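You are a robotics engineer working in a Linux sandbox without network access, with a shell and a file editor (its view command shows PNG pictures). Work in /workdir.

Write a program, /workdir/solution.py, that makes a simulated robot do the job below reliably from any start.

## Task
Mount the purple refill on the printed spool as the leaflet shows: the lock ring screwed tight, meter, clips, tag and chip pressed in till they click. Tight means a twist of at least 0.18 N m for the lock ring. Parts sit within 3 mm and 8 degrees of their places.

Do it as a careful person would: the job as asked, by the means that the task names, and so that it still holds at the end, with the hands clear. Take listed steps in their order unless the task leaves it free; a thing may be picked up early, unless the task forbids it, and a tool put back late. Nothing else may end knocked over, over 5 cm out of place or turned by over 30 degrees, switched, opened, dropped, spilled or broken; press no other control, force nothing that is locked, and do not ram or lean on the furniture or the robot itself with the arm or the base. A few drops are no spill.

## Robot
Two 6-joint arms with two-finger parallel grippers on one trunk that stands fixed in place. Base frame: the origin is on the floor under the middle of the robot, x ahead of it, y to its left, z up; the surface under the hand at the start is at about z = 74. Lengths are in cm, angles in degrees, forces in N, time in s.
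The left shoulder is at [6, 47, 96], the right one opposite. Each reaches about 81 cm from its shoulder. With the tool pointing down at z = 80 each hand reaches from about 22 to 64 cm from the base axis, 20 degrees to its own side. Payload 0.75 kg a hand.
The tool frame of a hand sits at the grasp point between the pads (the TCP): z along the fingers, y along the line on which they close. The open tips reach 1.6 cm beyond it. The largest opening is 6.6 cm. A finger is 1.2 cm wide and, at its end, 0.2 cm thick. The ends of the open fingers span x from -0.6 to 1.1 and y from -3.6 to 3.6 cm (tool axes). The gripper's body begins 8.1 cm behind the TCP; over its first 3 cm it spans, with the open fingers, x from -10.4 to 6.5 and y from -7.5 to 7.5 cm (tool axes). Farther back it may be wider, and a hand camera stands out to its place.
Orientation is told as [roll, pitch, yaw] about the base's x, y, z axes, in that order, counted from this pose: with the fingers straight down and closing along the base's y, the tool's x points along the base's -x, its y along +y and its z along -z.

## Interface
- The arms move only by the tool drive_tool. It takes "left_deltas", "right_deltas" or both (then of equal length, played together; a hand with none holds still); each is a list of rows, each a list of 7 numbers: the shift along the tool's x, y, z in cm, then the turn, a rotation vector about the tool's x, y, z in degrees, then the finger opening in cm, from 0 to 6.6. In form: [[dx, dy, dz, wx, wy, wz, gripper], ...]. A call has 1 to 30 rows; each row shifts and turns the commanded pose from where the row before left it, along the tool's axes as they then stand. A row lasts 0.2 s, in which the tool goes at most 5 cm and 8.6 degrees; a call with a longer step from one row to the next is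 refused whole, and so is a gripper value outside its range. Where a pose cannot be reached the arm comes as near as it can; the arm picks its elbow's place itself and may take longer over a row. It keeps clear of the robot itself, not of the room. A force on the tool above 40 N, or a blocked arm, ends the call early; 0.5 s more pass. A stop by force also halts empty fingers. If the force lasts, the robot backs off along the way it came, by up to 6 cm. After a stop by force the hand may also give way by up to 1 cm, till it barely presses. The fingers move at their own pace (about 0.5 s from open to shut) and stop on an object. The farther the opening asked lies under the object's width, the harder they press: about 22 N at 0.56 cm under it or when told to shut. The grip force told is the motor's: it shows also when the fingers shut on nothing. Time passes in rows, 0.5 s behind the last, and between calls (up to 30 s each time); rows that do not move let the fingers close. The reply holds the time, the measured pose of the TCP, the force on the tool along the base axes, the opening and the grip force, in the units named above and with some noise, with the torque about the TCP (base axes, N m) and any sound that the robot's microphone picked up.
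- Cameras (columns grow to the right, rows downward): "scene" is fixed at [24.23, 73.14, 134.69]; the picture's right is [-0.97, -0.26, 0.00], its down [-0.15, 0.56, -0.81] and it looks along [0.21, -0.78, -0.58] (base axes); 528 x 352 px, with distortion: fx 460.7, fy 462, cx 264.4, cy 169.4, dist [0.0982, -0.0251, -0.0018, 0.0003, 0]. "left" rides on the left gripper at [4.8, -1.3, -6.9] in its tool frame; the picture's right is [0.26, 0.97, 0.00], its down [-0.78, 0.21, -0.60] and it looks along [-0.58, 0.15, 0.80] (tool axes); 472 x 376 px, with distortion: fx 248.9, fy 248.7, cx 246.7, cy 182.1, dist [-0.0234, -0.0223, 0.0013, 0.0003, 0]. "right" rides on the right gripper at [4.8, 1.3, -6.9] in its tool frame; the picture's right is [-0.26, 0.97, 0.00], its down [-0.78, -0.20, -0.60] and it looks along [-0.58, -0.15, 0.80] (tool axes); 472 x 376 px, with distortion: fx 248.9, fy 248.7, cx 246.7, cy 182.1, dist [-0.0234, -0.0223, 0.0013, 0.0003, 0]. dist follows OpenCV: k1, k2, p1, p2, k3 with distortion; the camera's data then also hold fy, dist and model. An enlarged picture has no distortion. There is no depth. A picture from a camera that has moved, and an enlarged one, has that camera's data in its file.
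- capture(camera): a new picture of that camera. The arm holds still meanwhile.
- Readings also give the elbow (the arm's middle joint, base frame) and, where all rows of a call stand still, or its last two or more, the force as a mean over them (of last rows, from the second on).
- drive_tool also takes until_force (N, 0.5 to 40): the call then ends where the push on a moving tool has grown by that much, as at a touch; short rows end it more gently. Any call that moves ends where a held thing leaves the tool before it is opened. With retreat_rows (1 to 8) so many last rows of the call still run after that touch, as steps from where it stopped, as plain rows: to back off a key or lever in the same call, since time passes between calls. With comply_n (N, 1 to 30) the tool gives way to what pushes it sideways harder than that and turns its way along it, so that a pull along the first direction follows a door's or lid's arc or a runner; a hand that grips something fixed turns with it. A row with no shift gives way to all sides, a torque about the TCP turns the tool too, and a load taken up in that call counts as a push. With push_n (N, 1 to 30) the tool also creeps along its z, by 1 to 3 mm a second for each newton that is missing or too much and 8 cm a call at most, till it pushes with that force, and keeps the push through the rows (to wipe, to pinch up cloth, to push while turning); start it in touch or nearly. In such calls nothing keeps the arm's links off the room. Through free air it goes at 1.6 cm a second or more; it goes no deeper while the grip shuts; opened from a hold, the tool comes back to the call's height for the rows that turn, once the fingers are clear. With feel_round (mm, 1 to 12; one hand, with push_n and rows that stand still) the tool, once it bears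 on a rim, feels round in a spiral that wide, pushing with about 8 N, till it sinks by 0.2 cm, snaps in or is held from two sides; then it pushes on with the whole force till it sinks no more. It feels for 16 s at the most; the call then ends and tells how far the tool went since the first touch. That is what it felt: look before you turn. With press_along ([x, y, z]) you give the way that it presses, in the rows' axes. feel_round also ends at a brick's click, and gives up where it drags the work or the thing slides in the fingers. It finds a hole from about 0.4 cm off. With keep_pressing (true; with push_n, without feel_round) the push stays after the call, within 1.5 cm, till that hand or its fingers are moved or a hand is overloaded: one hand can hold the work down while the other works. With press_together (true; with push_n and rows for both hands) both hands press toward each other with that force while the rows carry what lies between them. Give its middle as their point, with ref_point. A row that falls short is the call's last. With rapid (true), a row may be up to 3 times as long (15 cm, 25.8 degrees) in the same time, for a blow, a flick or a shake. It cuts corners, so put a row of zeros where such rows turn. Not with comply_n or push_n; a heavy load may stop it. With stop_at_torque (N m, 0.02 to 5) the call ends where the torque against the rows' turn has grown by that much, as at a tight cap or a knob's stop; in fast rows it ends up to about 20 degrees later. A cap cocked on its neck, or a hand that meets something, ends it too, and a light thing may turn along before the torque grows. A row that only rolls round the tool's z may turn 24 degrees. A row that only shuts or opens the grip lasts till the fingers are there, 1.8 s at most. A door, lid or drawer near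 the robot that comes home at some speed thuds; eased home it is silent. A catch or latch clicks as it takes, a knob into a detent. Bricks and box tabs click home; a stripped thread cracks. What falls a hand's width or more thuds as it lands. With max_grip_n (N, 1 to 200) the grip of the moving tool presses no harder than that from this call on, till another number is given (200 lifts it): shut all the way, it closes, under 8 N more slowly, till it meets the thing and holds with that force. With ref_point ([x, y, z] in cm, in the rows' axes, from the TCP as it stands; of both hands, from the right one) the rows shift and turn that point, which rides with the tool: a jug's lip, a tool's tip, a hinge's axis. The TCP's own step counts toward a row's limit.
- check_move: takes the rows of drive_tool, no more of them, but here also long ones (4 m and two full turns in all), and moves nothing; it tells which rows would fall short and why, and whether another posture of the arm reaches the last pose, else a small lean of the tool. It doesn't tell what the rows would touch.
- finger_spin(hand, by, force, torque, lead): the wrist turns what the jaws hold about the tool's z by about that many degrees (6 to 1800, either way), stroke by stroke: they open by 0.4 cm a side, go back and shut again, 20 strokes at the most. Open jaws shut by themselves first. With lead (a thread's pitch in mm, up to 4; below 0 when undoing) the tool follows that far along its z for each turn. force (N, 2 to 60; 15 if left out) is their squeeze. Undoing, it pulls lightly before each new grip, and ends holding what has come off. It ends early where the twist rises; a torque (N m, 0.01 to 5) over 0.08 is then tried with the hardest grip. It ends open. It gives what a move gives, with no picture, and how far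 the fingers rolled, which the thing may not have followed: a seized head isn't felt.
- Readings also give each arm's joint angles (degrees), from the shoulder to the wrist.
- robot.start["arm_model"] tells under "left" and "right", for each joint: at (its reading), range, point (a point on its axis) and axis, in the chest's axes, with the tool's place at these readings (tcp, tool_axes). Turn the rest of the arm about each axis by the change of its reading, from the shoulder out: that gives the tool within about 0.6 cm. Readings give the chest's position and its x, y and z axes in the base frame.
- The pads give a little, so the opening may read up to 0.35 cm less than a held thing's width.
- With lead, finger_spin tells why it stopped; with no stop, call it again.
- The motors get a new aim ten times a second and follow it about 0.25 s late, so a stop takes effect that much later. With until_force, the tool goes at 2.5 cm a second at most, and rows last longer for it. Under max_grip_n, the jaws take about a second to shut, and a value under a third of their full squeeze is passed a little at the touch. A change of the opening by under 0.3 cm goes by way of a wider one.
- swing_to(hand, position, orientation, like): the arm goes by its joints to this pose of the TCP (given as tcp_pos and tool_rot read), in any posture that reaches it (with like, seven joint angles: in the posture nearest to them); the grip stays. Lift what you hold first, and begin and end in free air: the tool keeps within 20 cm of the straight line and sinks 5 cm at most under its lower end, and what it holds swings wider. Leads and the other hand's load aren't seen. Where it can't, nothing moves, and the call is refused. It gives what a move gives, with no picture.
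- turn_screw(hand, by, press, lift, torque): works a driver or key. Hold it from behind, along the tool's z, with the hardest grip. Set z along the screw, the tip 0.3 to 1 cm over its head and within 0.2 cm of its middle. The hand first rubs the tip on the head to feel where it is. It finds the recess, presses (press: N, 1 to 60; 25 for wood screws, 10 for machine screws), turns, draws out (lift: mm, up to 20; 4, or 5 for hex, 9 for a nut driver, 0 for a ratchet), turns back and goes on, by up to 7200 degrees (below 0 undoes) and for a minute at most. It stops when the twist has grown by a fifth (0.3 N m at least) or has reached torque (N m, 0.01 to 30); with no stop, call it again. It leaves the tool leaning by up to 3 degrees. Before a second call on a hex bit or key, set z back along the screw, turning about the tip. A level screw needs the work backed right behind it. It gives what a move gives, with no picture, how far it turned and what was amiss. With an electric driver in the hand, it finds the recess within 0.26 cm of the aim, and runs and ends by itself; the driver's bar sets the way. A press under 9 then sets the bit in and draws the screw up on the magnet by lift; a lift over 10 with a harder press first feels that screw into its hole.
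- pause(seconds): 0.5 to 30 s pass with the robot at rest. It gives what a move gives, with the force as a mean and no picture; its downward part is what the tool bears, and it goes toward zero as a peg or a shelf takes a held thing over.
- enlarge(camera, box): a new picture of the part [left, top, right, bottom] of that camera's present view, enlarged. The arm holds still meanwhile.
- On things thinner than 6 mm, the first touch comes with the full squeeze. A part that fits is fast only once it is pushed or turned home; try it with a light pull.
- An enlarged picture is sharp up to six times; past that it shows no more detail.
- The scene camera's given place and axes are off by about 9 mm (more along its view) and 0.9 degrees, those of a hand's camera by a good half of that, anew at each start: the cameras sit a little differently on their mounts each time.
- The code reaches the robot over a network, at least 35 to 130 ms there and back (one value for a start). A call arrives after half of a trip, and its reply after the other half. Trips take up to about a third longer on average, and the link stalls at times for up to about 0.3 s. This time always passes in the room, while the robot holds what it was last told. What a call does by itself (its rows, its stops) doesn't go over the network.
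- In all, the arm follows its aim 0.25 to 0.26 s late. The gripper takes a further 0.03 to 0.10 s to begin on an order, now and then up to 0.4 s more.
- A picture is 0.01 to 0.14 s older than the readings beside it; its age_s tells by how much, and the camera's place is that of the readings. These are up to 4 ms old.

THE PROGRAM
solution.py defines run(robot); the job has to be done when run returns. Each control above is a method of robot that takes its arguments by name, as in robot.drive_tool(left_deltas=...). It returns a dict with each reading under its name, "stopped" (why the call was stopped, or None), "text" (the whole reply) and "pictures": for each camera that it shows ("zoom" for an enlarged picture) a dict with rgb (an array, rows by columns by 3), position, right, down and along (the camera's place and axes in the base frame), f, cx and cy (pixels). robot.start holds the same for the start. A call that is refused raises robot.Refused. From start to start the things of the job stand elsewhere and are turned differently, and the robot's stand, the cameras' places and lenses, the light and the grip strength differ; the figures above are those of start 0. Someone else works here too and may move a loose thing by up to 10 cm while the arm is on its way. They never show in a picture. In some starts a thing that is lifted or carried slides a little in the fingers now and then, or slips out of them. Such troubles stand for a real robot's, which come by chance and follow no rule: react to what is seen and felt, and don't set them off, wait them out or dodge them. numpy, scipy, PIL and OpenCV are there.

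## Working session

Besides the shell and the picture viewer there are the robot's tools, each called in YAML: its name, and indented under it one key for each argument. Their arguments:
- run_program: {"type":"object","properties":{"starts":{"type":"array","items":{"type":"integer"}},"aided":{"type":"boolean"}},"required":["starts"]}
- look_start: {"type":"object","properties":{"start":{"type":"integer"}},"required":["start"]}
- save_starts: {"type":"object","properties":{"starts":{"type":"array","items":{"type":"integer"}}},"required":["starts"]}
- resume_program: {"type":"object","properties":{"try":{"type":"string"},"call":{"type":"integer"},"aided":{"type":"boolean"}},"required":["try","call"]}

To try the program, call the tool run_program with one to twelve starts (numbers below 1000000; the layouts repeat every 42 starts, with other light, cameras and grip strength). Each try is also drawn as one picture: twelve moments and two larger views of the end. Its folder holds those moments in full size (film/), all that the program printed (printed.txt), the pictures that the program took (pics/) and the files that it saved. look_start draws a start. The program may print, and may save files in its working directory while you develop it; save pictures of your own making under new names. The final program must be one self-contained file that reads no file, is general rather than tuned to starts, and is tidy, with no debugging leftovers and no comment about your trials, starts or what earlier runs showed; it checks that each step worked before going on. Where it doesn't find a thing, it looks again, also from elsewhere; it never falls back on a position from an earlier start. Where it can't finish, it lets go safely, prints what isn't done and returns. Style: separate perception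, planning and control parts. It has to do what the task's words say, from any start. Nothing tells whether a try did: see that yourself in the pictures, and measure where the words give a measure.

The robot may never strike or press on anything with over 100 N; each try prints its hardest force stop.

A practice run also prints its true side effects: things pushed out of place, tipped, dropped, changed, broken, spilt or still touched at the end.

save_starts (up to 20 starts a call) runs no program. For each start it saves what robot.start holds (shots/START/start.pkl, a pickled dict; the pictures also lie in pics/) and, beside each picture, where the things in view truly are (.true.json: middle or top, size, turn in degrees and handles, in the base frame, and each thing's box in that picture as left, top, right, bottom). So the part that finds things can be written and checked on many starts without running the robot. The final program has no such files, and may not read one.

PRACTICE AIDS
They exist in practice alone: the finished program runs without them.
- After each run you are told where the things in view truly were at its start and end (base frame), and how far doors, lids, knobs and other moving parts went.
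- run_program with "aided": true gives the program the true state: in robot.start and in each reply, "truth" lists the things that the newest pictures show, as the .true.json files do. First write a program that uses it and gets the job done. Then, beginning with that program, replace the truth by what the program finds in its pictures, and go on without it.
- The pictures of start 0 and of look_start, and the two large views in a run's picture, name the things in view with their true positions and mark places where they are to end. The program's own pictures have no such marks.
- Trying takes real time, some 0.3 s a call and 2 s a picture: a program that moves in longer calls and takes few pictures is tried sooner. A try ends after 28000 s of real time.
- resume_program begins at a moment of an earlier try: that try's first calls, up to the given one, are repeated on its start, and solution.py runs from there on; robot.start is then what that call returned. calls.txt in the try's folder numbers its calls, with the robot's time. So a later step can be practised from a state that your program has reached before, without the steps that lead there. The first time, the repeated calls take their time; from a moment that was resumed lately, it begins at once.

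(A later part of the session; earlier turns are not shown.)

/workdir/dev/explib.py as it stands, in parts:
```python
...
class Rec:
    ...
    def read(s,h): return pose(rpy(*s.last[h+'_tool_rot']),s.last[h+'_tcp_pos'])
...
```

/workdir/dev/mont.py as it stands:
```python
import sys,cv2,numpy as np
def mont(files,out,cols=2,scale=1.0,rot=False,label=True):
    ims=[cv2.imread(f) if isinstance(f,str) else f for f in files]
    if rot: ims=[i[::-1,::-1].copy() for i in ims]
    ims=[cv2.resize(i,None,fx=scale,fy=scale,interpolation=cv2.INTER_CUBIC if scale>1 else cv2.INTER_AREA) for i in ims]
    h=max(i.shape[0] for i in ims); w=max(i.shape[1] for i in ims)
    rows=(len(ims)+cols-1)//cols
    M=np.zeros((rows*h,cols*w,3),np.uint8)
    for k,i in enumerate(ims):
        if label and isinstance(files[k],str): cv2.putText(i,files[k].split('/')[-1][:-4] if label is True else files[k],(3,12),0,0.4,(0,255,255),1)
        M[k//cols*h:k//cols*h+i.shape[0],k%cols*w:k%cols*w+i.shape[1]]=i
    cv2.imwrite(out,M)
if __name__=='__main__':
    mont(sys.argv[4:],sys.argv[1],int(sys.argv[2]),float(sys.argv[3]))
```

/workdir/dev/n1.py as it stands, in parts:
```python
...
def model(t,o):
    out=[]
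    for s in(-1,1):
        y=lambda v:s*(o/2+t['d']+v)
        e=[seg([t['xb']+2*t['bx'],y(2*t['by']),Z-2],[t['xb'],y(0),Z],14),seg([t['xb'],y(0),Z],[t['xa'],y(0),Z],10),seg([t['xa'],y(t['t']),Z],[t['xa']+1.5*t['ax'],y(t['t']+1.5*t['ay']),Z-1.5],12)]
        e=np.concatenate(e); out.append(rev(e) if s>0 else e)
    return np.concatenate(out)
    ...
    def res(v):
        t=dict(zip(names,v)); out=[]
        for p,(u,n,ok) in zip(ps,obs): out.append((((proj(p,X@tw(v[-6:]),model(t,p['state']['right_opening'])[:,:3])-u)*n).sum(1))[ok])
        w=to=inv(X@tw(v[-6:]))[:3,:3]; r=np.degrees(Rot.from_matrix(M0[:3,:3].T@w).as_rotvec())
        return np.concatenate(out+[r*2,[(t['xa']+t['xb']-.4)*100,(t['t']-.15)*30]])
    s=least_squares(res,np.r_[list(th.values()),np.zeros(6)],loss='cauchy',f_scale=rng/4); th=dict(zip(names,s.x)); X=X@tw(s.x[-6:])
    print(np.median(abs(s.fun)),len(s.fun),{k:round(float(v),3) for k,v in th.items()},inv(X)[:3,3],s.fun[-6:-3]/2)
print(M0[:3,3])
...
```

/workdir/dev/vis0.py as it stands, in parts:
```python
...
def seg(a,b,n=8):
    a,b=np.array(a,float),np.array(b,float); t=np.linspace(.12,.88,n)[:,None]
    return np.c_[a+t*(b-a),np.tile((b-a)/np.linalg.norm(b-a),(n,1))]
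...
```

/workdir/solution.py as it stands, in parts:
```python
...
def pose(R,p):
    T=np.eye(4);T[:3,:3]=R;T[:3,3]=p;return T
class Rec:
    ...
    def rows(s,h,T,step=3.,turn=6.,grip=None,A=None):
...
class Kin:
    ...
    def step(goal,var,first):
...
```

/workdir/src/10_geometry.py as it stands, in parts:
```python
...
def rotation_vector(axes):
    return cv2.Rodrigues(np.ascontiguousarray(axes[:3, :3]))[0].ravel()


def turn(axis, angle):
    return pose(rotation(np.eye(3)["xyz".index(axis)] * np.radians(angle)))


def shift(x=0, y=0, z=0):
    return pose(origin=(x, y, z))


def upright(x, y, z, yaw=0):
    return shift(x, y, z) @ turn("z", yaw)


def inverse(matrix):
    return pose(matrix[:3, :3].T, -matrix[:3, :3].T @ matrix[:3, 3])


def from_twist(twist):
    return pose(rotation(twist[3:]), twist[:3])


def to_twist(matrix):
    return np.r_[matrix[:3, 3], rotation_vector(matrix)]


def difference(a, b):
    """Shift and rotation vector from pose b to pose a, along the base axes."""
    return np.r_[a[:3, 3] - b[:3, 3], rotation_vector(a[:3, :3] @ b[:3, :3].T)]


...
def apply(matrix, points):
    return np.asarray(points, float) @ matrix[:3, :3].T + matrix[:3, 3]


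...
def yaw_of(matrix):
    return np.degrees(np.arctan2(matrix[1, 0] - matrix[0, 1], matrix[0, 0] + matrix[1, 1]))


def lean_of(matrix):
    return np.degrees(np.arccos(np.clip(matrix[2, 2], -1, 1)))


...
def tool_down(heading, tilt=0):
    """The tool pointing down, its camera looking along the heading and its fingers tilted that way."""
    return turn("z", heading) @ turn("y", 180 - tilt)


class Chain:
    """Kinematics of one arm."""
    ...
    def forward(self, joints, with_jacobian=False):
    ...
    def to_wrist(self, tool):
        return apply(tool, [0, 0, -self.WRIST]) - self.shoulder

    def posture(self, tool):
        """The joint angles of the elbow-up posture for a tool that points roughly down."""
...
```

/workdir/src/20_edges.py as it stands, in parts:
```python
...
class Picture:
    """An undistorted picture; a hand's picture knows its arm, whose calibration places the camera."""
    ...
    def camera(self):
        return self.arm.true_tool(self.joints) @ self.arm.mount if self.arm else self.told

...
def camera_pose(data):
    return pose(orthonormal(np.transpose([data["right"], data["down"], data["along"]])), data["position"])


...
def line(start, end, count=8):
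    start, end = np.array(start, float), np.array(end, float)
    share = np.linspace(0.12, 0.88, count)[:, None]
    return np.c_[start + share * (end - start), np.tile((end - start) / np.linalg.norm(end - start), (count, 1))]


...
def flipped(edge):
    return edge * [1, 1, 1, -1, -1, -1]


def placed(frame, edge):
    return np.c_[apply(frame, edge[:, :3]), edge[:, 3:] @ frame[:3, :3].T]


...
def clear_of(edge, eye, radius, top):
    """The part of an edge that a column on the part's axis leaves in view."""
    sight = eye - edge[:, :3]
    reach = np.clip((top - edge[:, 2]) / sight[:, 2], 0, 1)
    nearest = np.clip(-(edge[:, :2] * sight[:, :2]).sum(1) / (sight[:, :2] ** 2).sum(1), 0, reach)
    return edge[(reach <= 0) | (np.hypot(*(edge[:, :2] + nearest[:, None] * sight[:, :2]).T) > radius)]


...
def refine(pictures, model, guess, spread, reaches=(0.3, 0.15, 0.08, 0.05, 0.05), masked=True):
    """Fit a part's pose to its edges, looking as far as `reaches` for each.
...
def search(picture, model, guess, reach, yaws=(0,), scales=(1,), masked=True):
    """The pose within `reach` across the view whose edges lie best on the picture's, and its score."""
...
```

View /tmp/a.png

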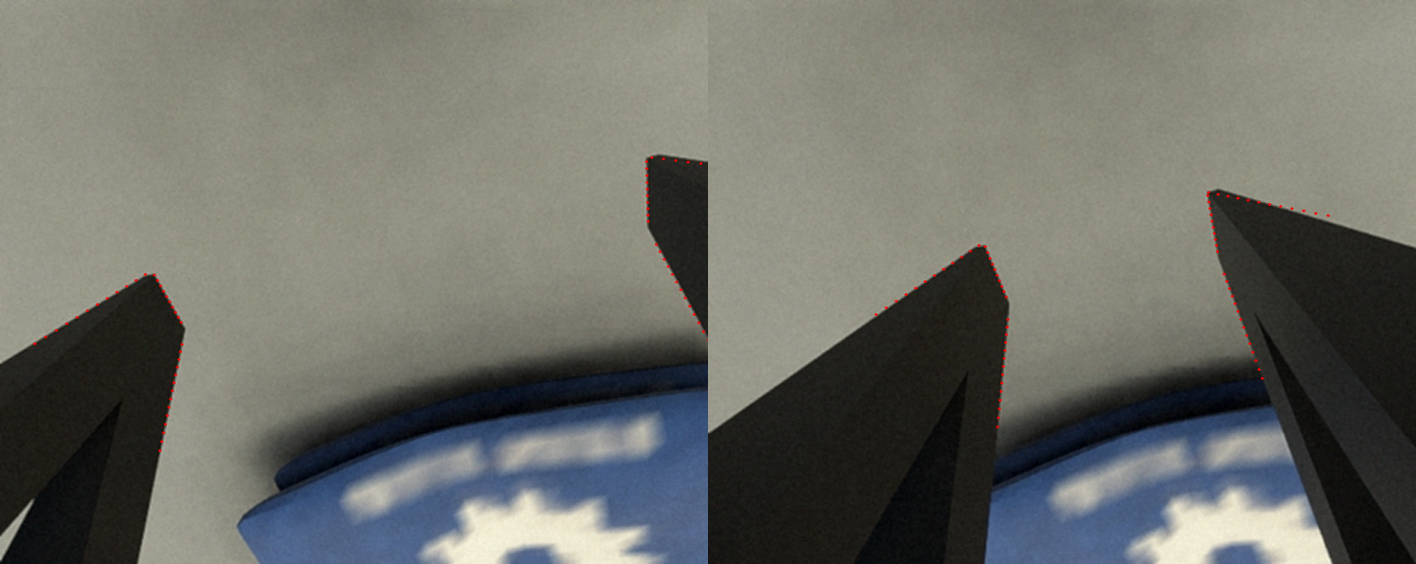

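```bash
cd /workdir/dev; python - <<'E'
s=open('n1.py').read()
s=s.replace(",seg([t['xa'],y(t['t']),Z],[t['xa']+1.5*t['ax'],y(t['t']+1.5*t['ay']),Z-1.5],12)","").replace("(t['xa']+t['xb']-.4)*100,","(t['xa']-.7)*100,(t['xb']+.3)*100,").replace("[r*2,","[r*8,").replace("s.fun[-6:-3]/2","s.fun[-6:-3]/8")
open('n1.py','w').write(s)
E
python n1.py | tail -3
```

```text
0.11634741886623756 130 {'xa': 0.7, 'xb': -0.3, 'd': -0.006, 't': 0.15, 'bx': -0.353, 'by': 0.098, 'ax': -9.085, 'ay': 4.281} [ 4.67  1.11 -5.99] [-0.01 -0.02 -0.  ]
0.10258446374194988 128 {'xa': 0.7, 'xb': -0.3, 'd': -0.006, 't': 0.15, 'bx': -0.347, 'by': 0.095, 'ax': -9.086, 'ay': 4.335} [ 4.67  1.11 -5.99] [-0.01 -0.03 -0.02]
[ 4.68  1.08 -5.77]
```

```bash
cd /workdir/src && cat > 15_constants.py <<'E'


# ======================================================================
# The hand and the parts, measured in their own frames. A part's origin is
# the middle of its foot; the spool's x axis points through key and slot.
# ======================================================================

WIDE_OPEN = 6.6
TIP = np.array([0.2, 0.0, 1.6])
FINGER_FACES = np.array([[0, -1, 0, 0.03], [0, 0, 1, 1.66], [1, 0, 0.25, 1.17], [-1, 0, 0.36, 0.95], [0, 1, 0.45, 0.95]])
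EDGE_STRENGTH = 3.0

PLATE_RADIUS, PLATE_HEIGHT = 6.9, 0.35
HUB_HEIGHT, SHOULDER_HEIGHT = 7.05, 4.55
E
cat > 25_models.py <<'E'


# ======================================================================
# Perception: the edges that each part shows to an eye at a given place.
# ======================================================================

def plate_edges():
    z, edges = PLATE_HEIGHT, [arc(PLATE_RADIUS, PLATE_HEIGHT, count=90)]
    for start, end in ((-22, 22), (38, 72), (108, 142), (158, 202), (218, 245), (295, 322)):
        edges += [flipped(arc(5.51, z, start, end, 8)), arc(3.35, z, start + 5, end - 5, 5)]
    for angle, half in ((30, 0.59), (90, 1.09), (150, 0.59), (210, 0.59), (270, 1.78), (330, 0.59)):
        sides = np.r_[line([3.4, -half, z], [5.2, -half, z]), line([5.2, half, z], [3.4, half, z])]
        edges.append(placed(turn("z", angle), sides))
    return np.concatenate(edges)


PLATE = plate_edges()


def neck_edges():
    return np.r_[arc(2.15, 7.02, 20, 340, 30), flipped(arc(1.97, 7.02, 20, 340, 30))]


def hub_model(eye):
    return [(pale, np.r_[clear_of(PLATE, eye, 2.5, HUB_HEIGHT), neck_edges()])]


def flange_model(eye):
    collar = np.r_[arc(2.84, 1.08, 15, 345, 50), flipped(arc(2.32, 1.08, 15, 345, 50))]
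    return [(pale, np.r_[clear_of(PLATE, eye, 2.85, 1.15), collar])]


def finger_model(opening):
    """The inner edges of both fingertips, in the tool's frame."""
    y = opening / 2
    edge = np.r_[line([-1.0, -y - 0.19, -0.4], [-0.3, -y, 1.6], 20), line([-0.3, -y, 1.6], [0.7, -y, 1.6], 20)]
    return lambda eye: [(dark, np.r_[edge, flipped(edge * [1, -1, 1, 1, -1, 1])])]
E
cat > 30_calibration.py <<'E'


# ======================================================================
# Perception: calibrating joints and hand cameras from what the cameras see.
# ======================================================================

def fit_mount(arm, picture):
    """Where the camera sits on the hand, from a picture of the fingertips, and how well that fits."""
    model = finger_model(picture.opening)
    tips = arm.true_tool(picture.joints) @ shift(*TIP)

    def about_tips(eye):
        return [(colour, placed(shift(*-TIP), edge)) for colour, edge in model(eye)]

    rough, _ = search(picture, about_tips, tips, 1.2, scales=np.arange(0.84, 1.17, 0.02), masked=False)
    tips, support = refine([picture], about_tips, rough, [0.3, 0.3, 0.3, 0.3, 0.3, 0.6],
                           reaches=(0.15, 0.08, 0.04, 0.03, 0.03), masked=False)
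    return shift(*TIP) @ inverse(tips) @ picture.camera, support


class Calibration:
    """Joint offsets and camera mounts under which all sightings of the level plates agree."""

    ARM_SPREAD = np.r_[np.radians([1.5] * 6), [0.2] * 3, [0.6] * 3, np.radians([0.5] * 3)]
    SIGHTING_SPREAD = np.r_[0.03, 0.03, 0.04, np.radians([0.15, 0.15, 0.1])]
    MOUNT_SPREAD = np.r_[0.01, 0.01, 0.02, np.radians([0.5, 0.5, 0.2])]

    def __init__(self, arms):
        self.arms, self.table = arms, 74.0
        self.sightings, self.mounts, self.landmarks = [], [], {}

    def add_mount(self, arm, mount):
        self.mounts.append((arm, mount))

    def add_sighting(self, picture, landmark, place):
        self.sightings.append((picture.arm, picture.joints, landmark, inverse(picture.camera) @ place))
        self.landmarks.setdefault(landmark, np.r_[place[:2, 3], yaw_of(place)])

    def place_of(self, landmark):
        x, y, yaw = self.landmarks[landmark]
        return upright(x, y, self.table, yaw)

    def solve(self):
        start = np.concatenate([arm.corrections for arm in self.arms] + [[self.table], *self.landmarks.values()])
        self._misfit(least_squares(self._misfit, start, loss="soft_l1", f_scale=2.5, x_scale="jac", max_nfev=12).x)

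    def _misfit(self, values):
        misfit = []
        for arm in self.arms:
            arm.correct(values[:15])
            misfit.append(values[:15] / self.ARM_SPREAD)
            values = values[15:]
        self.table = values[0]
        self.landmarks = dict(zip(self.landmarks, values[1:].reshape(-1, 3)))
        misfit.append([(self.table - 74.0) / 0.1])
        for arm, mount in self.mounts:
            misfit.append(to_twist(shift(*-TIP) @ arm.mount @ inverse(mount) @ shift(*TIP)) / self.MOUNT_SPREAD)
        for arm, joints, landmark, seen in self.sightings:
            place = arm.true_tool(joints) @ arm.mount @ seen
            misfit.append(difference(place, self.place_of(landmark)) / self.SIGHTING_SPREAD)
        return np.concatenate(misfit)
E
cat > 50_arm.py <<'E'


# ======================================================================
# Control: one arm with its hand and camera.
# ======================================================================

class Arm:
    """Drives the true tool pose, which is the read one with the calibration's corrections."""

    DEAD_BAND = np.radians([0.12, 0.55, 0.3, 0, 0, 0])
    NOTICEABLE = np.radians([0.04, 0.12, 0.15, 0.1, 0.1, 0.1])

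    def __init__(self, robot, hand):
        self.robot, self.hand = robot, hand
        self.chain = Chain(robot.start, hand)
        self.lens = robot.start["pictures"][hand]
        self.told_mount = inverse(self.chain.rest_tool) @ camera_pose(self.lens)
        self.correct(np.zeros(15))
        self.joints, self.aim, self.lag = self.chain.rest.copy(), self.chain.rest.copy(), np.zeros(6)
        self.grip = WIDE_OPEN
        self.read(robot.start)

    def correct(self, corrections):
        """Take on joint offsets (6), a shift of the fingers (3) and a twist of the camera's mount (6)."""
        self.corrections = np.array(corrections)
        self.offsets, self.finger_shift = corrections[:6], shift(*corrections[6:9])
        self.mount = self.told_mount @ from_twist(corrections[9:])

    def true_tool(self, joints):
        return self.chain.forward(joints + self.offsets) @ self.finger_shift

    def joints_for(self, tool):
        return self.chain.posture(tool @ inverse(self.finger_shift)) - self.offsets

    @property
    def tool(self):
        return self.true_tool(self.joints)

    def read(self, reply):
        roll, pitch, yaw = reply[f"{self.hand}_tool_rot"]
        told = upright(*reply[f"{self.hand}_tcp_pos"], yaw) @ turn("y", pitch) @ turn("x", roll) @ turn("y", 180)
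        self.joints = self.chain.solve(told, np.radians(reply[f"{self.hand}_joint angles"])[Chain.JOINTS])
        self.opening = reply[f"{self.hand}_opening"]
        self.force = np.array(reply[f"{self.hand}_ft_force"])
        self.torque = np.array(reply[f"{self.hand}_torque"])
        self.reply = reply

    def drive(self, rows, **options):
        """Play rows of six numbers with the present grip; returns why they were stopped, if they were."""
        for first in range(0, len(rows), 30):
            deltas = [[*map(float, row), float(self.grip)] for row in rows[first:first + 30]]
            self.read(self.robot.drive_tool(**{f"{self.hand}_deltas": deltas}, **options))
            if self.reply["stopped"]:
                break
        return self.reply["stopped"]

    def rows_to(self, aim, pace):
        """Rows along a straight line to the joint aim, turning as the joints do."""
        start, end = self.chain.forward(self.aim), self.chain.forward(aim)
        sweep = sum(np.linalg.norm(rotation_vector(inverse(a) @ b)) for a, b in self._legs(aim, 8))
        count = int(np.ceil(max(np.linalg.norm(end[:3, 3] - start[:3, 3]) / pace, np.degrees(sweep) / 7, 1e-3)))
        steps = (to_twist(inverse(a) @ b) for a, b in self._legs(aim, count))
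        return [np.r_[step[:3], np.degrees(step[3:])] for step in steps]

    def _legs(self, aim, count):
        path = [self.chain.forward(joints) for joints in np.linspace(self.aim, aim, count + 1)]
        for point, origin in zip(path, np.linspace(path[0][:3, 3], path[-1][:3, 3], count + 1)):
            point[:3, 3] = origin
        return zip(path, path[1:])

    def move(self, goal, pace=4.0, gain=1.0, **options):
        """One move toward the goal, aiming past it by what the joints' friction will hold back."""
        before, change = self.joints, gain * (self.joints_for(goal) - self.joints)
        lead = np.clip(np.abs(change) / self.NOTICEABLE, 0, 1) * (np.sign(change) * self.DEAD_BAND - self.lag)
        aim = self.aim + change + lead
        stopped = self.drive(self.rows_to(aim, pace), **options)
        moved = self.joints - before
        lag = np.clip(self.lag + aim - self.aim - moved, -self.DEAD_BAND, self.DEAD_BAND)
        self.lag = np.where(np.abs(moved) > np.radians(0.15), np.sign(moved) * self.DEAD_BAND, lag)
        self.aim = self.joints + self.lag if stopped else aim
        return stopped

    def set_grip(self, opening, **options):
        self.grip = opening
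        self.drive([np.zeros(6)], **options)

    def photograph(self, point=None, radius=None):
        """An enlarged picture of the ball of this radius around a point, or else of the whole view."""
        height, width = self.lens["rgb"].shape[:2]
        half = middle = np.array([width, height]) / 2
        if point is not None:
            x, y, depth = apply(inverse(self.tool @ self.mount), point)
            slant = 1 + (x * x + y * y) / depth ** 2
            half = half * np.clip(self.lens["f"] * radius * slant / depth / half[1], 1 / 6, 1)
            middle = np.array([x, y]) / depth * self.lens["f"] + [self.lens["cx"], self.lens["cy"]]
            middle = np.clip(middle, half, np.array([width, height]) - half)
        box = [float(value) for value in np.r_[middle - half, middle + half]]
        return Picture(self.robot.enlarge(camera=self.hand, box=box)["pictures"]["zoom"], self)

    def viewpoint(self, point, distance, axes, rise=17):
        """The tool pose with these axes from which the point shows above the fingers."""
        sight = apply(self.mount @ turn("x", rise), [0, 0, distance])
        return pose(axes[:3, :3], point - axes[:3, :3] @ sight)
E
cat > ../dev/dev.py <<'E'


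# ---------------------------------------------------------------- dev helpers
import pickle, time
np.set_printoptions(precision=2, suppress=True, linewidth=170)
NAMES = dict(hub='spool hub', coil='refill coil', flange='spool flange', pod='desiccant pod', ring='lock ring',
             meter='humidity meter', clip='filament clip', tag='material tag', chip='colour chip')
class Log:
    """wraps the robot, records all calls"""
    def __init__(s, robot):
        s.r = robot; s.start = robot.start; s.Refused = robot.Refused; s.log = [('start', {}, robot.start)]; s.verbose = False
    def __getattr__(s, name):
        def call(**k):
            r = getattr(s.r, name)(**k); s.log.append((name, k, r))
            extra = [l for l in r.get('text', '').split('\n') if l and not l.startswith(('time_s', 'left', 'right', 'chest', 'taken', 'truth')) and 'times; it has' not in l]
            if extra or r.get('stopped'): print(f'   #{len(s.log)-1} {name}', r.get('stopped'), extra)
            return r
        return call
    def save(s): pickle.dump(s.log, open('log.pkl', 'wb'))
    def truths(s, part):
        for _, _, r in s.log[::-1]:
            t = [t for t in r.get('truth', []) if t['name'] == NAMES[part]]
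            if t: return t
        return []
    def truth(s, part, k=0):
        t = s.truths(part)[k]; return upright(*t['centre'][:2], t['foot_top_z'][0], t['yaw'])
    def n(s): return len(s.log) - 1
def fmt(T):
    return '(%.2f %.2f %.2f yaw %.1f lean %.1f)' % (*T[:3, 3], yaw_of(T), lean_of(T))
def err(a, b):
    d = difference(a, b); return np.r_[d[:3], np.degrees(d[3:])]
def outward(arm, p):
    d = np.asarray(p)[:2] - arm.chain.shoulder[:2]; return np.degrees(np.arctan2(d[1], d[0]))
def reachable(arm, T, margin=2.0):
    if np.linalg.norm(arm.chain.to_wrist(T)) > 60.5 - margin: return False
    q = arm.joints_for(T); return bool((q > arm.chain.limits[0] + .15).all() and (q < arm.chain.limits[1] - .15).all())
def hop(arm, T, z=92):
    a = arm.tool.copy()
    if a[2, 3] < z - 1: a[2, 3] = z; arm.move(a)
    b = T.copy()
    if b[2, 3] < z - 1:
        b[2, 3] = z; arm.move(b)
    return arm.move(T)
def park(arm):
    s = 1 if arm.hand == 'left' else -1
    hop(arm, shift(28, 36 * s, 100) @ tool_down(-20 * s))
def dev_calibrate(robot, arms):
    cal = Calibration(arms)
    for arm, part, model in ((arms[1], 'flange', flange_model), (arms[0], 'hub', hub_model)):
        W = robot.truth(part); c = W[:3, 3] + [0, 0, 1.5]; h0 = outward(arm, c)
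        for k, (dh, tilt, dist) in enumerate([(0, 0, 30), (50, 0, 27), (90, -20, 24), (0, -20, 26), (-45, 0, 27), (-80, -20, 24), (0, 15, 33)]):
            T = arm.viewpoint(c, dist, tool_down(h0 + dh, tilt))
            if not reachable(arm, T) or T[0, 3] > 52: print('skip', k); continue
            arm.grip = 3.0 if k % 2 else 6.6
            hop(arm, T, 88)
            if k < 4:
                p = arm.photograph(apply(arm.tool, TIP), arm.opening / 2 + 1); M, sup = fit_mount(arm, p)
                print('mount', round(sup, 2), err(M, arm.told_mount))
                if sup > .6: cal.add_mount(arm, M)
            p = arm.photograph(c, 9.5)
            G, sc = search(p, model, W, 2.5, (-6, -3, 0, 3, 6), (.95, .98, 1, 1.02, 1.05))
            X, sup = refine([p], model, G, [1, 1, 1, 5, 5, 5])
            print(part, k, round(sc, 2), round(sup, 2), err(X, W))
            if sup > .5: cal.add_sighting(p, part, X)
        arm.grip = 6.6; park(arm)
    cal.solve()
    for arm in arms: print(arm.hand, np.degrees(arm.corrections[:6]), arm.corrections[6:12], np.degrees(arm.corrections[12:]))
    for k in cal.landmarks: print(k, err(cal.place_of(k), robot.truth(k)))
    return cal
E
cat > ../dev/build.sh <<'E'
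#!/bin/bash
# build.sh [extra files]: src/*.py plus extras -> solution.py
cd /workdir; cat src/*.py "$@" > solution.py; python -m py_compile solution.py && rm -rf __pycache__
E
chmod +x ../dev/build.sh
cat > ../dev/x1.py <<'E'
def run(robot):
    robot = Log(robot)
    try:
        arms = [Arm(robot, h) for h in HANDS]
        park(arms[0])
        cal = dev_calibrate(robot, arms)
        pickle.dump([a.corrections for a in arms], open('cal.pkl', 'wb'))
        for part, rad, zc in (('coil', 7.5, 2), ('ring', 3.8, .6), ('pod', 4, 3), ('meter', 3, .8), ('clip', 1.6, .6), ('tag', 2, .6), ('chip', 1.5, .6)):
            W = robot.truth(part); c = W[:3, 3] + [0, 0, zc]
            arm = arms[0] if c[1] > 0 else arms[1]; h0 = outward(arm, c)
            arm.set_grip(6.6)
            for dh, tilt, dist in ((0, 0, 15), (80, 0, 15), (-70, -25, 14), (0, 25, 21)):
                T = arm.viewpoint(c, dist + (rad > 3.9) * 6, tool_down(h0 + dh, tilt), 12)
                if not reachable(arm, T) or T[0, 3] > 52 or T[2, 3] < 79: print('skip', part, dh); continue
                hop(arm, T, 88); arm.photograph(c, rad); print(part, 'call', robot.n(), fmt(W))
            if part == 'clip' or part == 'ring':
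                arm.set_grip(0)
                T = shift(c[0] - 3.5 - (part == 'ring') * 2, c[1], 74 + 1.6 + 1.0) @ tool_down(h0)
                if reachable(arm, T):
                    hop(arm, T, 86); arm.move(T); print('above', fmt(arm.tool), arm.force)
                    st = arm.move(shift(z=-2) @ T, pace=.1, until_force=5); print('touch', st, fmt(arm.tool), arm.force)
                    arm.drive([np.zeros(6)] * 3); print('rest', fmt(arm.tool), arm.force)
                    arm.drive([np.zeros(6)] * 6, push_n=8); print('push', fmt(arm.tool), arm.force); print(arm.reply['text'][-400:])
                    arm.drive([np.zeros(6)] * 3); print('rest', fmt(arm.tool), arm.force)
                    arm.drive([[0, 0, -1, 0, 0, 0]]); print('up 1', fmt(arm.tool), arm.force)
                    arm.aim = arm.joints.copy()
            park(arm)
    finally:
        robot.save()
E
cd /workdir; dev/build.sh dev/dev.py dev/x1.py; python - <<'E'
import json
for n in range(20):
    t=json.load(open(f'/workdir/shots/{n}/pics/000_scene.true.json'))['things']
    print(n,' '.join('%s(%.0f,%.0f)'%(x['name'].split()[-1],*x['centre'][:2]) for x in t))
E
```

```text
0 hub(52,6) coil(53,23) flange(50,-14) pod(63,-0) ring(38,7) meter(37,26) clip(32,-0) clip(34,-19) tag(33,14) chip(63,-6) pulley(47,38)
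1 hub(48,4) coil(52,27) flange(46,-14) pod(34,40) ring(32,-3) meter(30,20) clip(36,5) clip(27,8) tag(33,-12) chip(40,16) pulley(42,38) leaflet(74,3)
2 hub(39,1) coil(48,21) flange(47,-17) pod(33,-18) ring(24,-6) meter(27,13) clip(27,20) clip(32,22) tag(24,-20) chip(55,-5) pulley(37,33) t-shirt(55,-45) leaflet(72,0) t-shirt(56,-44) wall(32,43)
3 hub(58,8) coil(59,30) flange(56,-11) pod(32,19) ring(35,-3) meter(39,18) clip(41,-8) clip(46,2) tag(44,18) chip(38,4) pulley(47,43) wall(42,53)
4 hub(52,17) coil(51,34) flange(58,-1) pod(38,34) ring(33,6) meter(64,33) clip(41,3) clip(46,-8) tag(42,15) chip(42,23) pulley(47,48) wall(42,58) top(42,61) t-shirt(65,-30)
5 hub(51,8) coil(53,26) flange(48,-14) pod(28,-14) ring(33,-2) meter(35,29) clip(26,-9) clip(31,19) tag(32,-8) chip(30,15) pulley(42,38) wall(37,48) t-shirt(60,-40) t-shirt(61,-39) top(37,51) leaflet(76,4)
6 hub(51,12) coil(49,30) flange(50,-9) pod(31,20) ring(30,13) meter(30,34) clip(40,6) clip(26,20) tag(33,2) chip(32,-12) pulley(42,43) t-shirt(60,-35)
7 hub(55,0) coil(57,19) flange(59,-19) pod(44,18) ring(40,-2) meter(37,17) clip(43,-23) clip(41,10) tag(46,-19) chip(39,-15) t-shirt(70,-45) pulley(52,33) t-shirt(71,-44) wall(47,43)
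8 hub(49,-3) coil(57,17) flange(58,-20) pod(42,25) ring(34,-12) meter(41,14) clip(34,-6) clip(35,17) tag(34,-1) chip(45,-16) pulley(47,33) t-shirt(65,-45) t-shirt(66,-44) wall(42,43)
9 hub(49,20) coil(46,39) flange(47,-1) pod(32,-2) ring(31,18) meter(30,43) clip(33,8) clip(34,33) tag(38,21) chip(25,14) pulley(42,53) wall(37,63) top(37,66) wall(37,70) ear(45,71) leaflet(74,31)
10 hub(48,13) coil(50,31) flange(52,-6) pod(32,16) ring(27,2) meter(28,37) clip(31,-4) clip(35,-8) tag(38,-14) chip(33,2) pulley(42,43) t-shirt(60,-35) t-shirt(61,-34) leaflet(73,11)
11 hub(51,16) coil(47,36) flange(45,-2) pod(34,29) ring(32,8) meter(34,18) clip(26,12) clip(27,-0) tag(32,2) chip(35,-4) pulley(42,48) t-shirt(60,-30) t-shirt(61,-29)
12 hub(52,6) coil(49,22) flange(36,-25) pod(30,4) ring(38,1) meter(38,20) clip(54,-23) clip(28,29) tag(38,9) chip(34,-14) pulley(42,33) wall(37,43) t-shirt(60,-45) t-shirt(61,-44) top(37,46)
13 hub(52,23) coil(54,39) flange(47,4) pod(30,40) ring(31,9) meter(33,48) clip(26,33) clip(30,19) tag(30,2) chip(42,19) pulley(42,53) wall(37,63)
14 hub(48,0) coil(51,17) flange(45,-17) pod(27,6) ring(29,-3) meter(34,18) clip(41,22) clip(38,7) tag(31,-16) chip(31,-10) pulley(42,33)
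15 hub(48,18) coil(42,34) flange(45,-1) pod(29,24) ring(31,13) meter(31,49) clip(35,21) clip(31,-4) tag(28,1) chip(33,2) pulley(42,48) leaflet(76,26) wall(37,58) top(37,61)
16 hub(48,11) coil(53,30) flange(49,-6) pod(39,28) ring(30,2) meter(30,26) clip(27,-6) clip(32,34) tag(31,-9) chip(37,-7) pulley(42,43)
17 hub(52,17) coil(50,34) flange(54,0) pod(34,27) ring(36,-3) meter(36,18) clip(29,0) clip(26,8) tag(42,21) chip(26,19)
18 hub(54,2) coil(50,20) flange(54,-18) pod(32,11) ring(37,-1) meter(32,23) clip(38,10) clip(33,-24) tag(40,-15) chip(41,-23) pulley(47,33)
19 hub(45,10) coil(49,27) flange(48,-8) pod(30,-12) ring(30,1) meter(31,31) clip(57,9) clip(33,44) tag(26,20) chip(32,-5) pulley(42,43) wall(37,53) top(37,56) leaflet(72,15) wall(37,60) ear(45,61)
```

run_program:
  starts: [6,14]
  aided: true

```text
start 6: the program ran to its end; ended at 210 s after 152 calls; force stops 0; side effects: none; picture: runs/009_start6/film.png
truly, at the start (base frame, cm): spool hub middle [51.4, 11.8, 77.5], turned -84.0 degrees; refill coil middle [48.7, 30.4, 76.1], turned 139.0 degrees; spool flange middle [49.5, -8.9, 74.6], turned -134.0 degrees; desiccant pod middle [31.0, 19.7, 76.8], turned 84.0 degrees; lock ring middle [30.4, 12.6, 74.6], turned -99.0 degrees; humidity meter middle [29.8, 33.8, 74.8], turned -127.0 degrees; filament clip middle [39.8, 5.7, 74.6], turned 156.0 degrees; filament clip middle [25.8, 19.7, 74.6], turned 156.0 degrees; material tag middle [32.6, 2.2, 74.6], turned -30.0 degrees; colour chip middle [32.2, -11.8, 74.6], turned -14.0 degrees; blue pulley middle [42.0, 43.0, 74.8], turned 90.0 degrees; folded blue t-shirt middle [60.0, -34.8, 77.1], turned -89.0 degrees
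truly, at the end (base frame, cm): spool hub middle [51.4, 11.8, 77.5], turned -84.0 degrees; refill coil middle [48.7, 30.4, 76.1], turned 139.0 degrees; spool flange middle [49.5, -8.9, 74.6], turned -134.0 degrees; desiccant pod middle [31.0, 19.7, 76.8], turned 84.0 degrees; lock ring middle [30.4, 12.6, 74.6], turned -99.0 degrees; humidity meter middle [29.8, 33.8, 74.8], turned -127.0 degrees; filament clip middle [39.8, 5.7, 74.6], turned 156.0 degrees; filament clip middle [25.8, 19.7, 74.6], turned 156.0 degrees; material tag middle [32.6, 2.2, 74.6], turned -30.0 degrees; colour chip middle [32.2, -11.8, 74.6], turned -14.0 degrees; blue pulley middle [42.0, 43.0, 74.8], turned 90.0 degrees; brown mailer right inner wall middle [37.3, 52.9, 74.1], turned to -0.0 degrees (shut 90.0, open 0.0); brown mailer right wall top middle [37.3, 56.2, 74.1], turned to -0.0 degrees (shut 90.0, open 0.0); brown mailer right front ear middle [29.2, 60.8, 74.1], turned to -0.0 degrees (shut 90.0, open 0.0); brown mailer right outer wall middle [37.3, 59.6, 74.1], turned to -0.0 degrees (shut 90.0, open 0.0); brown mailer right back ear middle [45.4, 60.8, 74.1], turned to 0.0 degrees (shut 90.0, open 0.0)
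truly, parts that move: brown mailer right inner wall turns from 90 (shut) to 0 (open) degrees: -0 at the start, -0 to -0 on the way, -0 at the end; brown mailer right wall top turns from 90 (shut) to 0 (open) degrees: -0 at the start, -0 to -0 on the way, -0 at the end; brown mailer right front ear turns from 90 (shut) to 0 (open) degrees: -0 at the start, -0 to -0 on the way, -0 at the end; brown mailer right outer wall turns from 90 (shut) to 0 (open) degrees: -0 at the start, -0 to -0 on the way, -0 at the end; brown mailer right back ear turns from 90 (shut) to 0 (open) degrees: 0 at the start, 0 to 0 on the way, 0 at the end
.0001], [0.0, 1.0, 0.0], [-0.0001, 0.0, 1.0]]
rest (24.91 12.94 75.32 yaw -117.8 lean 179.6) [-1.7  3.1  7. ]
up 1 (24.80 13.18 75.34 yaw -88.8 lean 178.9) [ 1.  -1.8 -2.4]
pod call 62 (31.00 19.70 74.00 yaw 84.0 lean 0.0)
pod call 64 (31.00 19.70 74.00 yaw 84.0 lean 0.0)
pod call 66 (31.00 19.70 74.00 yaw 84.0 lean 0.0)
pod call 68 (31.00 19.70 74.00 yaw 84.0 lean 0.0)
meter call 74 (29.80 33.80 74.00 yaw -127.0 lean 0.0)
meter call 78 (29.80 33.80 74.00 yaw -127.0 lean 0.0)
meter call 82 (29.80 33.80 74.00 yaw -127.0 lean 0.0)
meter call 86 (29.80 33.80 74.00 yaw -127.0 lean 0.0)
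clip call 92 (39.80 5.70 74.00 yaw 156.0 lean 0.0)
clip call 96 (39.80 5.70 74.00 yaw 156.0 lean 0.0)
clip call 100 (39.80 5.70 74.00 yaw 156.0 lean 0.0)
clip call 104 (39.80 5.70 74.00 yaw 156.0 lean 0.0)
above (36.40 5.67 76.40 yaw 149.4 lean 179.8) [-2.7  4.   1.2]
   #110 drive_tool stopped in row 22 (left hand): the force on the tool changed by as much as was asked; the commanded pose now lies on the row's line, as far along as the tool got ["stopped in row 22 (left hand): the force on the tool changed by as much as was asked; the commanded pose now lies on the row's line, as far along as the tool got"]
touch stopped in row 22 (left hand): the force on the tool changed by as much as was asked; the commanded pose now lies on the row's line, as far along as the tool got (36.35 5.82 75.21 yaw -174.2 lean 179.9) [ 0.4 -0.8  0.7]
rest (36.29 5.97 75.37 yaw -97.0 lean 179.2) [-2.1  3.2  0.2]
push (36.28 5.97 75.21 yaw -92.3 lean 179.1) [-6.5  8.4 12.2]
0.1, 1.0]
right_mean force: [-0.1, -0.2, -0.27]
right_torque: [-0.02, -0.01, 0.01]
right_opening: 6.6
right_gripper_force: 0.0
right_joint angles: [26.4, -21.3, 0.0, 122.5, 0.1, 77.6, 6.7]
right_elbow: [1.19, -49.38, 126.12]
left joints allow a turn about the tool's z of: [170.0, -170.0]
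chest position: [0.0, 0.0, 96.01]
chest axes: [[1.0, 0.0, 0.0003], [0.0, 1.0, -0.0001], [-0.0003, 0.0001, 1.0]]
rest (36.28 5.97 75.21 yaw -92.3 lean 179.1) [-6.8  7.8 11.3]
up 1 (36.21 6.06 75.25 yaw -88.3 lean 178.7) [-2.   3.2 -0.4]
tag call 120 (32.60 2.20 74.00 yaw -30.0 lean 0.0)
tag call 124 (32.60 2.20 74.00 yaw -30.0 lean 0.0)
tag call 128 (32.60 2.20 74.00 yaw -30.0 lean 0.0)
tag call 132 (32.60 2.20 74.00 yaw -30.0 lean 0.0)
chip call 138 (32.20 -11.80 74.00 yaw -14.0 lean 0.0)
chip call 142 (32.20 -11.80 74.00 yaw -14.0 lean 0.0)
chip call 146 (32.20 -11.80 74.00 yaw -14.0 lean 0.0)
chip call 150 (32.20 -11.80 74.00 yaw -14.0 lean 0.0)

start 14: the program ran to its end; ended at 222 s after 152 calls; force stops 0; side effects: none; picture: runs/009_start14/film.png
truly, at the start (base frame, cm): spool hub middle [48.3, 0.2, 77.5], turned -85.0 degrees; refill coil middle [50.9, 17.3, 76.1], turned 81.0 degrees; spool flange middle [44.9, -16.8, 74.6], turned -89.0 degrees; desiccant pod middle [27.3, 5.6, 76.8], turned -19.0 degrees; lock ring middle [28.8, -2.7, 74.6], turned -94.0 degrees; humidity meter middle [34.1, 18.3, 74.8], turned -39.0 degrees; filament clip middle [41.2, 21.6, 74.6], turned 96.0 degrees; filament clip middle [37.8, 7.2, 74.6], turned -26.0 degrees; material tag middle [31.3, -15.9, 74.6], turned 46.0 degrees; colour chip middle [31.4, -9.6, 74.6], turned 142.0 degrees; blue pulley middle [42.0, 33.0, 74.8], turned 90.0 degrees
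truly, at the end (base frame, cm): spool hub middle [48.3, 0.2, 77.5], turned -85.0 degrees; refill coil middle [50.9, 17.3, 76.1], turned 81.0 degrees; spool flange middle [44.9, -16.8, 74.6], turned -89.0 degrees; desiccant pod middle [27.3, 5.6, 76.8], turned -19.0 degrees; lock ring middle [34.9, 1.3, 74.6], turned -89.0 degrees; humidity meter middle [34.1, 18.3, 74.8], turned -39.0 degrees; filament clip middle [41.2, 21.6, 74.6], turned 96.0 degrees; filament clip middle [37.8, 7.2, 74.6], turned -26.0 degrees; material tag middle [31.3, -15.9, 74.6], turned 46.0 degrees; colour chip middle [31.4, -9.6, 74.6], turned 142.0 degrees; brown mailer right inner wall middle [37.3, 42.9, 74.1], turned to -0.0 degrees (shut 90.0, open 0.0); blue pulley middle [42.0, 33.0, 74.8], turned 90.0 degrees; brown mailer right wall top middle [37.3, 46.2, 74.1], turned to -0.0 degrees (shut 90.0, open 0.0); brown mailer right front ear middle [29.2, 50.8, 74.1], turned to -0.0 degrees (shut 90.0, open 0.0); brown mailer right outer wall middle [37.3, 49.6, 74.1], turned to -0.0 degrees (shut 90.0, open 0.0); brown mailer right back ear middle [45.4, 50.8, 74.1], turned to 0.0 degrees (shut 90.0, open 0.0)
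truly, parts that move: brown mailer right inner wall turns from 90 (shut) to 0 (open) degrees: -0 at the start, -0 to -0 on the way, -0 at the end; brown mailer right wall top turns from 90 (shut) to 0 (open) degrees: -0 at the start, -0 to -0 on the way, -0 at the end; brown mailer right front ear turns from 90 (shut) to 0 (open) degrees: -0 at the start, -0 to -0 on the way, -0 at the end; brown mailer right outer wall turns from 90 (shut) to 0 (open) degrees: -0 at the start, -0 to -0 on the way, -0 at the end; brown mailer right back ear turns from 90 (shut) to 0 (open) degrees: 0 at the start, 0 to 0 on the way, 0 at the end
.0, 0.0, 0.0], [0.0, 1.0, 0.0], [0.0, 0.0, 1.0]]
rest (23.29 -2.81 75.49 yaw 27.3 lean 179.6) [-0.1 -0.6  0.8]
up 1 (23.19 -3.10 75.50 yaw 61.4 lean 178.9) [ 0.6  2.5 -2.3]
pod call 62 (27.30 5.60 74.00 yaw -19.0 lean 0.0)
pod call 64 (27.30 5.60 74.00 yaw -19.0 lean 0.0)
pod call 66 (27.30 5.60 74.00 yaw -19.0 lean 0.0)
pod call 68 (27.30 5.60 74.00 yaw -19.0 lean 0.0)
meter call 74 (34.10 18.30 74.00 yaw -39.0 lean 0.0)
meter call 78 (34.10 18.30 74.00 yaw -39.0 lean 0.0)
meter call 82 (34.10 18.30 74.00 yaw -39.0 lean 0.0)
meter call 86 (34.10 18.30 74.00 yaw -39.0 lean 0.0)
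clip call 92 (41.20 21.60 74.00 yaw 96.0 lean 0.0)
clip call 96 (41.20 21.60 74.00 yaw 96.0 lean 0.0)
clip call 100 (41.20 21.60 74.00 yaw 96.0 lean 0.0)
clip call 104 (41.20 21.60 74.00 yaw 96.0 lean 0.0)
above (37.64 21.66 76.40 yaw 67.2 lean 179.5) [ 2.1 -2.5 -1.9]
   #110 drive_tool stopped in row 17 (left hand): the force on the tool changed by as much as was asked; the commanded pose now lies on the row's line, as far along as the tool got ["stopped in row 17 (left hand): the force on the tool changed by as much as was asked; the commanded pose now lies on the row's line, as far along as the tool got"]
touch stopped in row 17 (left hand): the force on the tool changed by as much as was asked; the commanded pose now lies on the row's line, as far along as the tool got (37.83 21.53 75.86 yaw -53.8 lean 179.0) [-2.1  1.2  3.4]
rest (37.83 21.53 75.87 yaw -53.8 lean 179.0) [-0.5  1.5  1.8]
push (37.84 21.53 75.86 yaw -52.2 lean 178.9) [-4.9  2.5 10. ]
e: [0.0, -0.4, -0.1]
right_mean force: [0.2, 0.1, 0.08]
right_torque: [0.01, 0.01, 0.03]
right_opening: 0.0
right_gripper_force: 23.9
right_joint angles: [25.0, -21.2, 0.0, 121.5, 1.1, 78.9, 4.9]
right_elbow: [1.2, -49.19, 126.1]
left joints allow a turn about the tool's z of: [170.0, -170.0]
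chest position: [-0.02, -0.0, 96.0]
chest axes: [[1.0, 0.0, 0.0003], [0.0, 1.0, 0.0], [-0.0003, 0.0, 1.0]]
rest (37.84 21.53 75.86 yaw -52.2 lean 178.9) [-2.7  3.   8.5]
up 1 (37.64 21.68 75.93 yaw -78.3 lean 179.6) [ 2.1 -0.1 -2.6]
tag call 120 (31.30 -15.90 74.00 yaw 46.0 lean 0.0)
tag call 124 (31.30 -15.90 74.00 yaw 46.0 lean 0.0)
tag call 128 (31.30 -15.90 74.00 yaw 46.0 lean 0.0)
tag call 132 (31.30 -15.90 74.00 yaw 46.0 lean 0.0)
chip call 138 (31.40 -9.60 74.00 yaw 142.0 lean 0.0)
chip call 142 (31.40 -9.60 74.00 yaw 142.0 lean 0.0)
chip call 146 (31.40 -9.60 74.00 yaw 142.0 lean 0.0)
chip call 150 (31.40 -9.60 74.00 yaw 142.0 lean 0.0)
```

```bash
cd /workdir; for r in 009_start6 009_start14; do grep -v -E '^(right_|left_|chest|left joints|ring call|coil call)' runs/$r/printed.txt | cut -c1-130 | head -42; done
```

```text
mount 0.92 [-0.01 -0.03  0.35 -0.08 -0.01  0.34]
flange 0 0.98 0.93 [-0.32  0.13  0.63  0.12  0.7   2.68]
mount 0.96 [-0.01 -0.04  0.33 -0.13  0.02  0.27]
flange 1 0.98 0.89 [-0.35  0.01  0.7   0.18  0.65  2.64]
skip 2
skip 3
skip 4
skip 5
flange 6 0.96 0.87 [-0.46 -0.09  0.55 -0.46  0.22  2.36]
mount 0.92 [-0.26 -0.18 -0.83  0.04  0.   -0.17]
hub 0 0.84 0.91 [ 0.55 -0.81 -0.17 -0.97 -2.35 -1.12]
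skip 1
skip 2
skip 3
hub 4 0.84 0.91 [ 0.7  -0.62 -0.3  -0.97 -2.36 -1.14]
skip 5
hub 6 0.83 0.92 [ 0.66 -0.97  0.34 -0.73 -2.62 -1.22]
left [-0.04  0.45  0.23  0.16  0.38  0.13] [-0.19  0.25 -0.05 -0.25  0.74 -0.46] [ 0.43  0.07 -0.03]
right [ 0.12 -0.1  -0.08 -0.14 -0.11 -0.  ] [-0.01 -0.    0.46 -0.02 -0.18  0.29] [ 0.11 -0.15  0.11]
flange [-0.18  0.13 -0.01  0.    0.    2.54]
hub [ 0.33 -0.62 -0.01  0.    0.   -0.93]
above (25.02 12.52 76.60 yaw 37.7 lean 179.9) [ 0.2 -1.5  0. ]
   #53 drive_tool stopped in row 22 (left hand): the force on the tool changed by as much as was asked; the commanded pose now lie
touch stopped in row 22 (left hand): the force on the tool changed by as much as was asked; the commanded pose now lies on the row
rest (24.90 12.97 75.33 yaw -106.2 lean 179.5) [0.5 0.3 0.5]
push (24.91 12.94 75.31 yaw -117.8 lean 179.6) [-1.5  3.2  8.3]
0.3, 0.2, -0.9]
rest (24.91 12.94 75.32 yaw -117.8 lean 179.6) [-1.7  3.1  7. ]
up 1 (24.80 13.18 75.34 yaw -88.8 lean 178.9) [ 1.  -1.8 -2.4]
pod call 62 (31.00 19.70 74.00 yaw 84.0 lean 0.0)
pod call 64 (31.00 19.70 74.00 yaw 84.0 lean 0.0)
pod call 66 (31.00 19.70 74.00 yaw 84.0 lean 0.0)
pod call 68 (31.00 19.70 74.00 yaw 84.0 lean 0.0)
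meter call 74 (29.80 33.80 74.00 yaw -127.0 lean 0.0)
meter call 78 (29.80 33.80 74.00 yaw -127.0 lean 0.0)
meter call 82 (29.80 33.80 74.00 yaw -127.0 lean 0.0)
meter call 86 (29.80 33.80 74.00 yaw -127.0 lean 0.0)
clip call 92 (39.80 5.70 74.00 yaw 156.0 lean 0.0)
clip call 96 (39.80 5.70 74.00 yaw 156.0 lean 0.0)
clip call 100 (39.80 5.70 74.00 yaw 156.0 lean 0.0)
clip call 104 (39.80 5.70 74.00 yaw 156.0 lean 0.0)
above (36.40 5.67 76.40 yaw 149.4 lean 179.8) [-2.7  4.   1.2]
mount 0.96 [-0.22 -0.31  0.33 -0.05 -0.02  0.19]
flange 0 0.98 0.92 [-0.14 -0.56  0.63 -1.19 -0.42 -3.01]
mount 0.92 [-0.2  -0.32  0.29 -0.11  0.    0.16]
flange 1 0.95 0.89 [ 0.09 -0.7   0.55 -1.16 -0.9  -2.95]
mount 0.85 [-0.21 -0.31  0.33 -0.04 -0.02  0.18]
flange 2 0.96 0.92 [ 0.25 -0.35  0.74 -0.14 -2.01 -2.67]
skip 3
flange 4 0.99 0.89 [-0.17 -0.06  0.62 -0.95 -0.11 -2.99]
flange 5 0.97 0.88 [ 0.02  0.01  0.54 -1.29  0.85 -2.72]
flange 6 0.97 0.86 [-0.31 -0.64  0.55 -0.56  0.05 -2.88]
skip 0
skip 1
skip 2
skip 3
skip 4
skip 5
hub 6 0.84 0.91 [ 0.79  0.54 -0.88  2.61 -1.32 -1.66]
left [-0.02 -0.2  -0.02  0.08 -0.    0.05] [ 0.01  0.04 -0.22  0.05  0.05 -0.05] [ 0.03 -0.08 -0.42]
right [-0.06  0.12  0.1   0.18  0.11 -0.18] [-0.09  0.21  0.33 -0.38  0.07  0.37] [-0.19  0.2   0.4 ]
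flange [-0.03 -0.39 -0.11  0.    0.   -3.01]
hub [ 0.77  0.5  -0.11  0.    0.   -1.44]
above (23.27 -2.67 76.46 yaw 13.6 lean 179.7) [0.2 1.5 1.1]
touch None (23.29 -2.78 75.53 yaw 14.4 lean 179.7) [ 0.3 -1.4  0.9]
rest (23.29 -2.79 75.52 yaw 27.3 lean 179.6) [-0.5 -0.2  1.7]
push (23.29 -2.80 75.50 yaw 27.3 lean 179.6) [-0.2 -0.1  0.7]
.7
right hand out of reach, approached as far as the arm can: row 1 (row 1: the arm would meet the robot's body; short by 0.0 cm and 
right joints allow a turn about the tool's z of: [100.0, 0.0]
rest (23.29 -2.81 75.49 yaw 27.3 lean 179.6) [-0.1 -0.6  0.8]
up 1 (23.19 -3.10 75.50 yaw 61.4 lean 178.9) [ 0.6  2.5 -2.3]
pod call 62 (27.30 5.60 74.00 yaw -19.0 lean 0.0)
pod call 64 (27.30 5.60 74.00 yaw -19.0 lean 0.0)
pod call 66 (27.30 5.60 74.00 yaw -19.0 lean 0.0)
pod call 68 (27.30 5.60 74.00 yaw -19.0 lean 0.0)
meter call 74 (34.10 18.30 74.00 yaw -39.0 lean 0.0)
meter call 78 (34.10 18.30 74.00 yaw -39.0 lean 0.0)
meter call 82 (34.10 18.30 74.00 yaw -39.0 lean 0.0)
meter call 86 (34.10 18.30 74.00 yaw -39.0 lean 0.0)
clip call 92 (41.20 21.60 74.00 yaw 96.0 lean 0.0)
clip call 96 (41.20 21.60 74.00 yaw 96.0 lean 0.0)
clip call 100 (41.20 21.60 74.00 yaw 96.0 lean 0.0)
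clip call 104 (41.20 21.60 74.00 yaw 96.0 lean 0.0)
```

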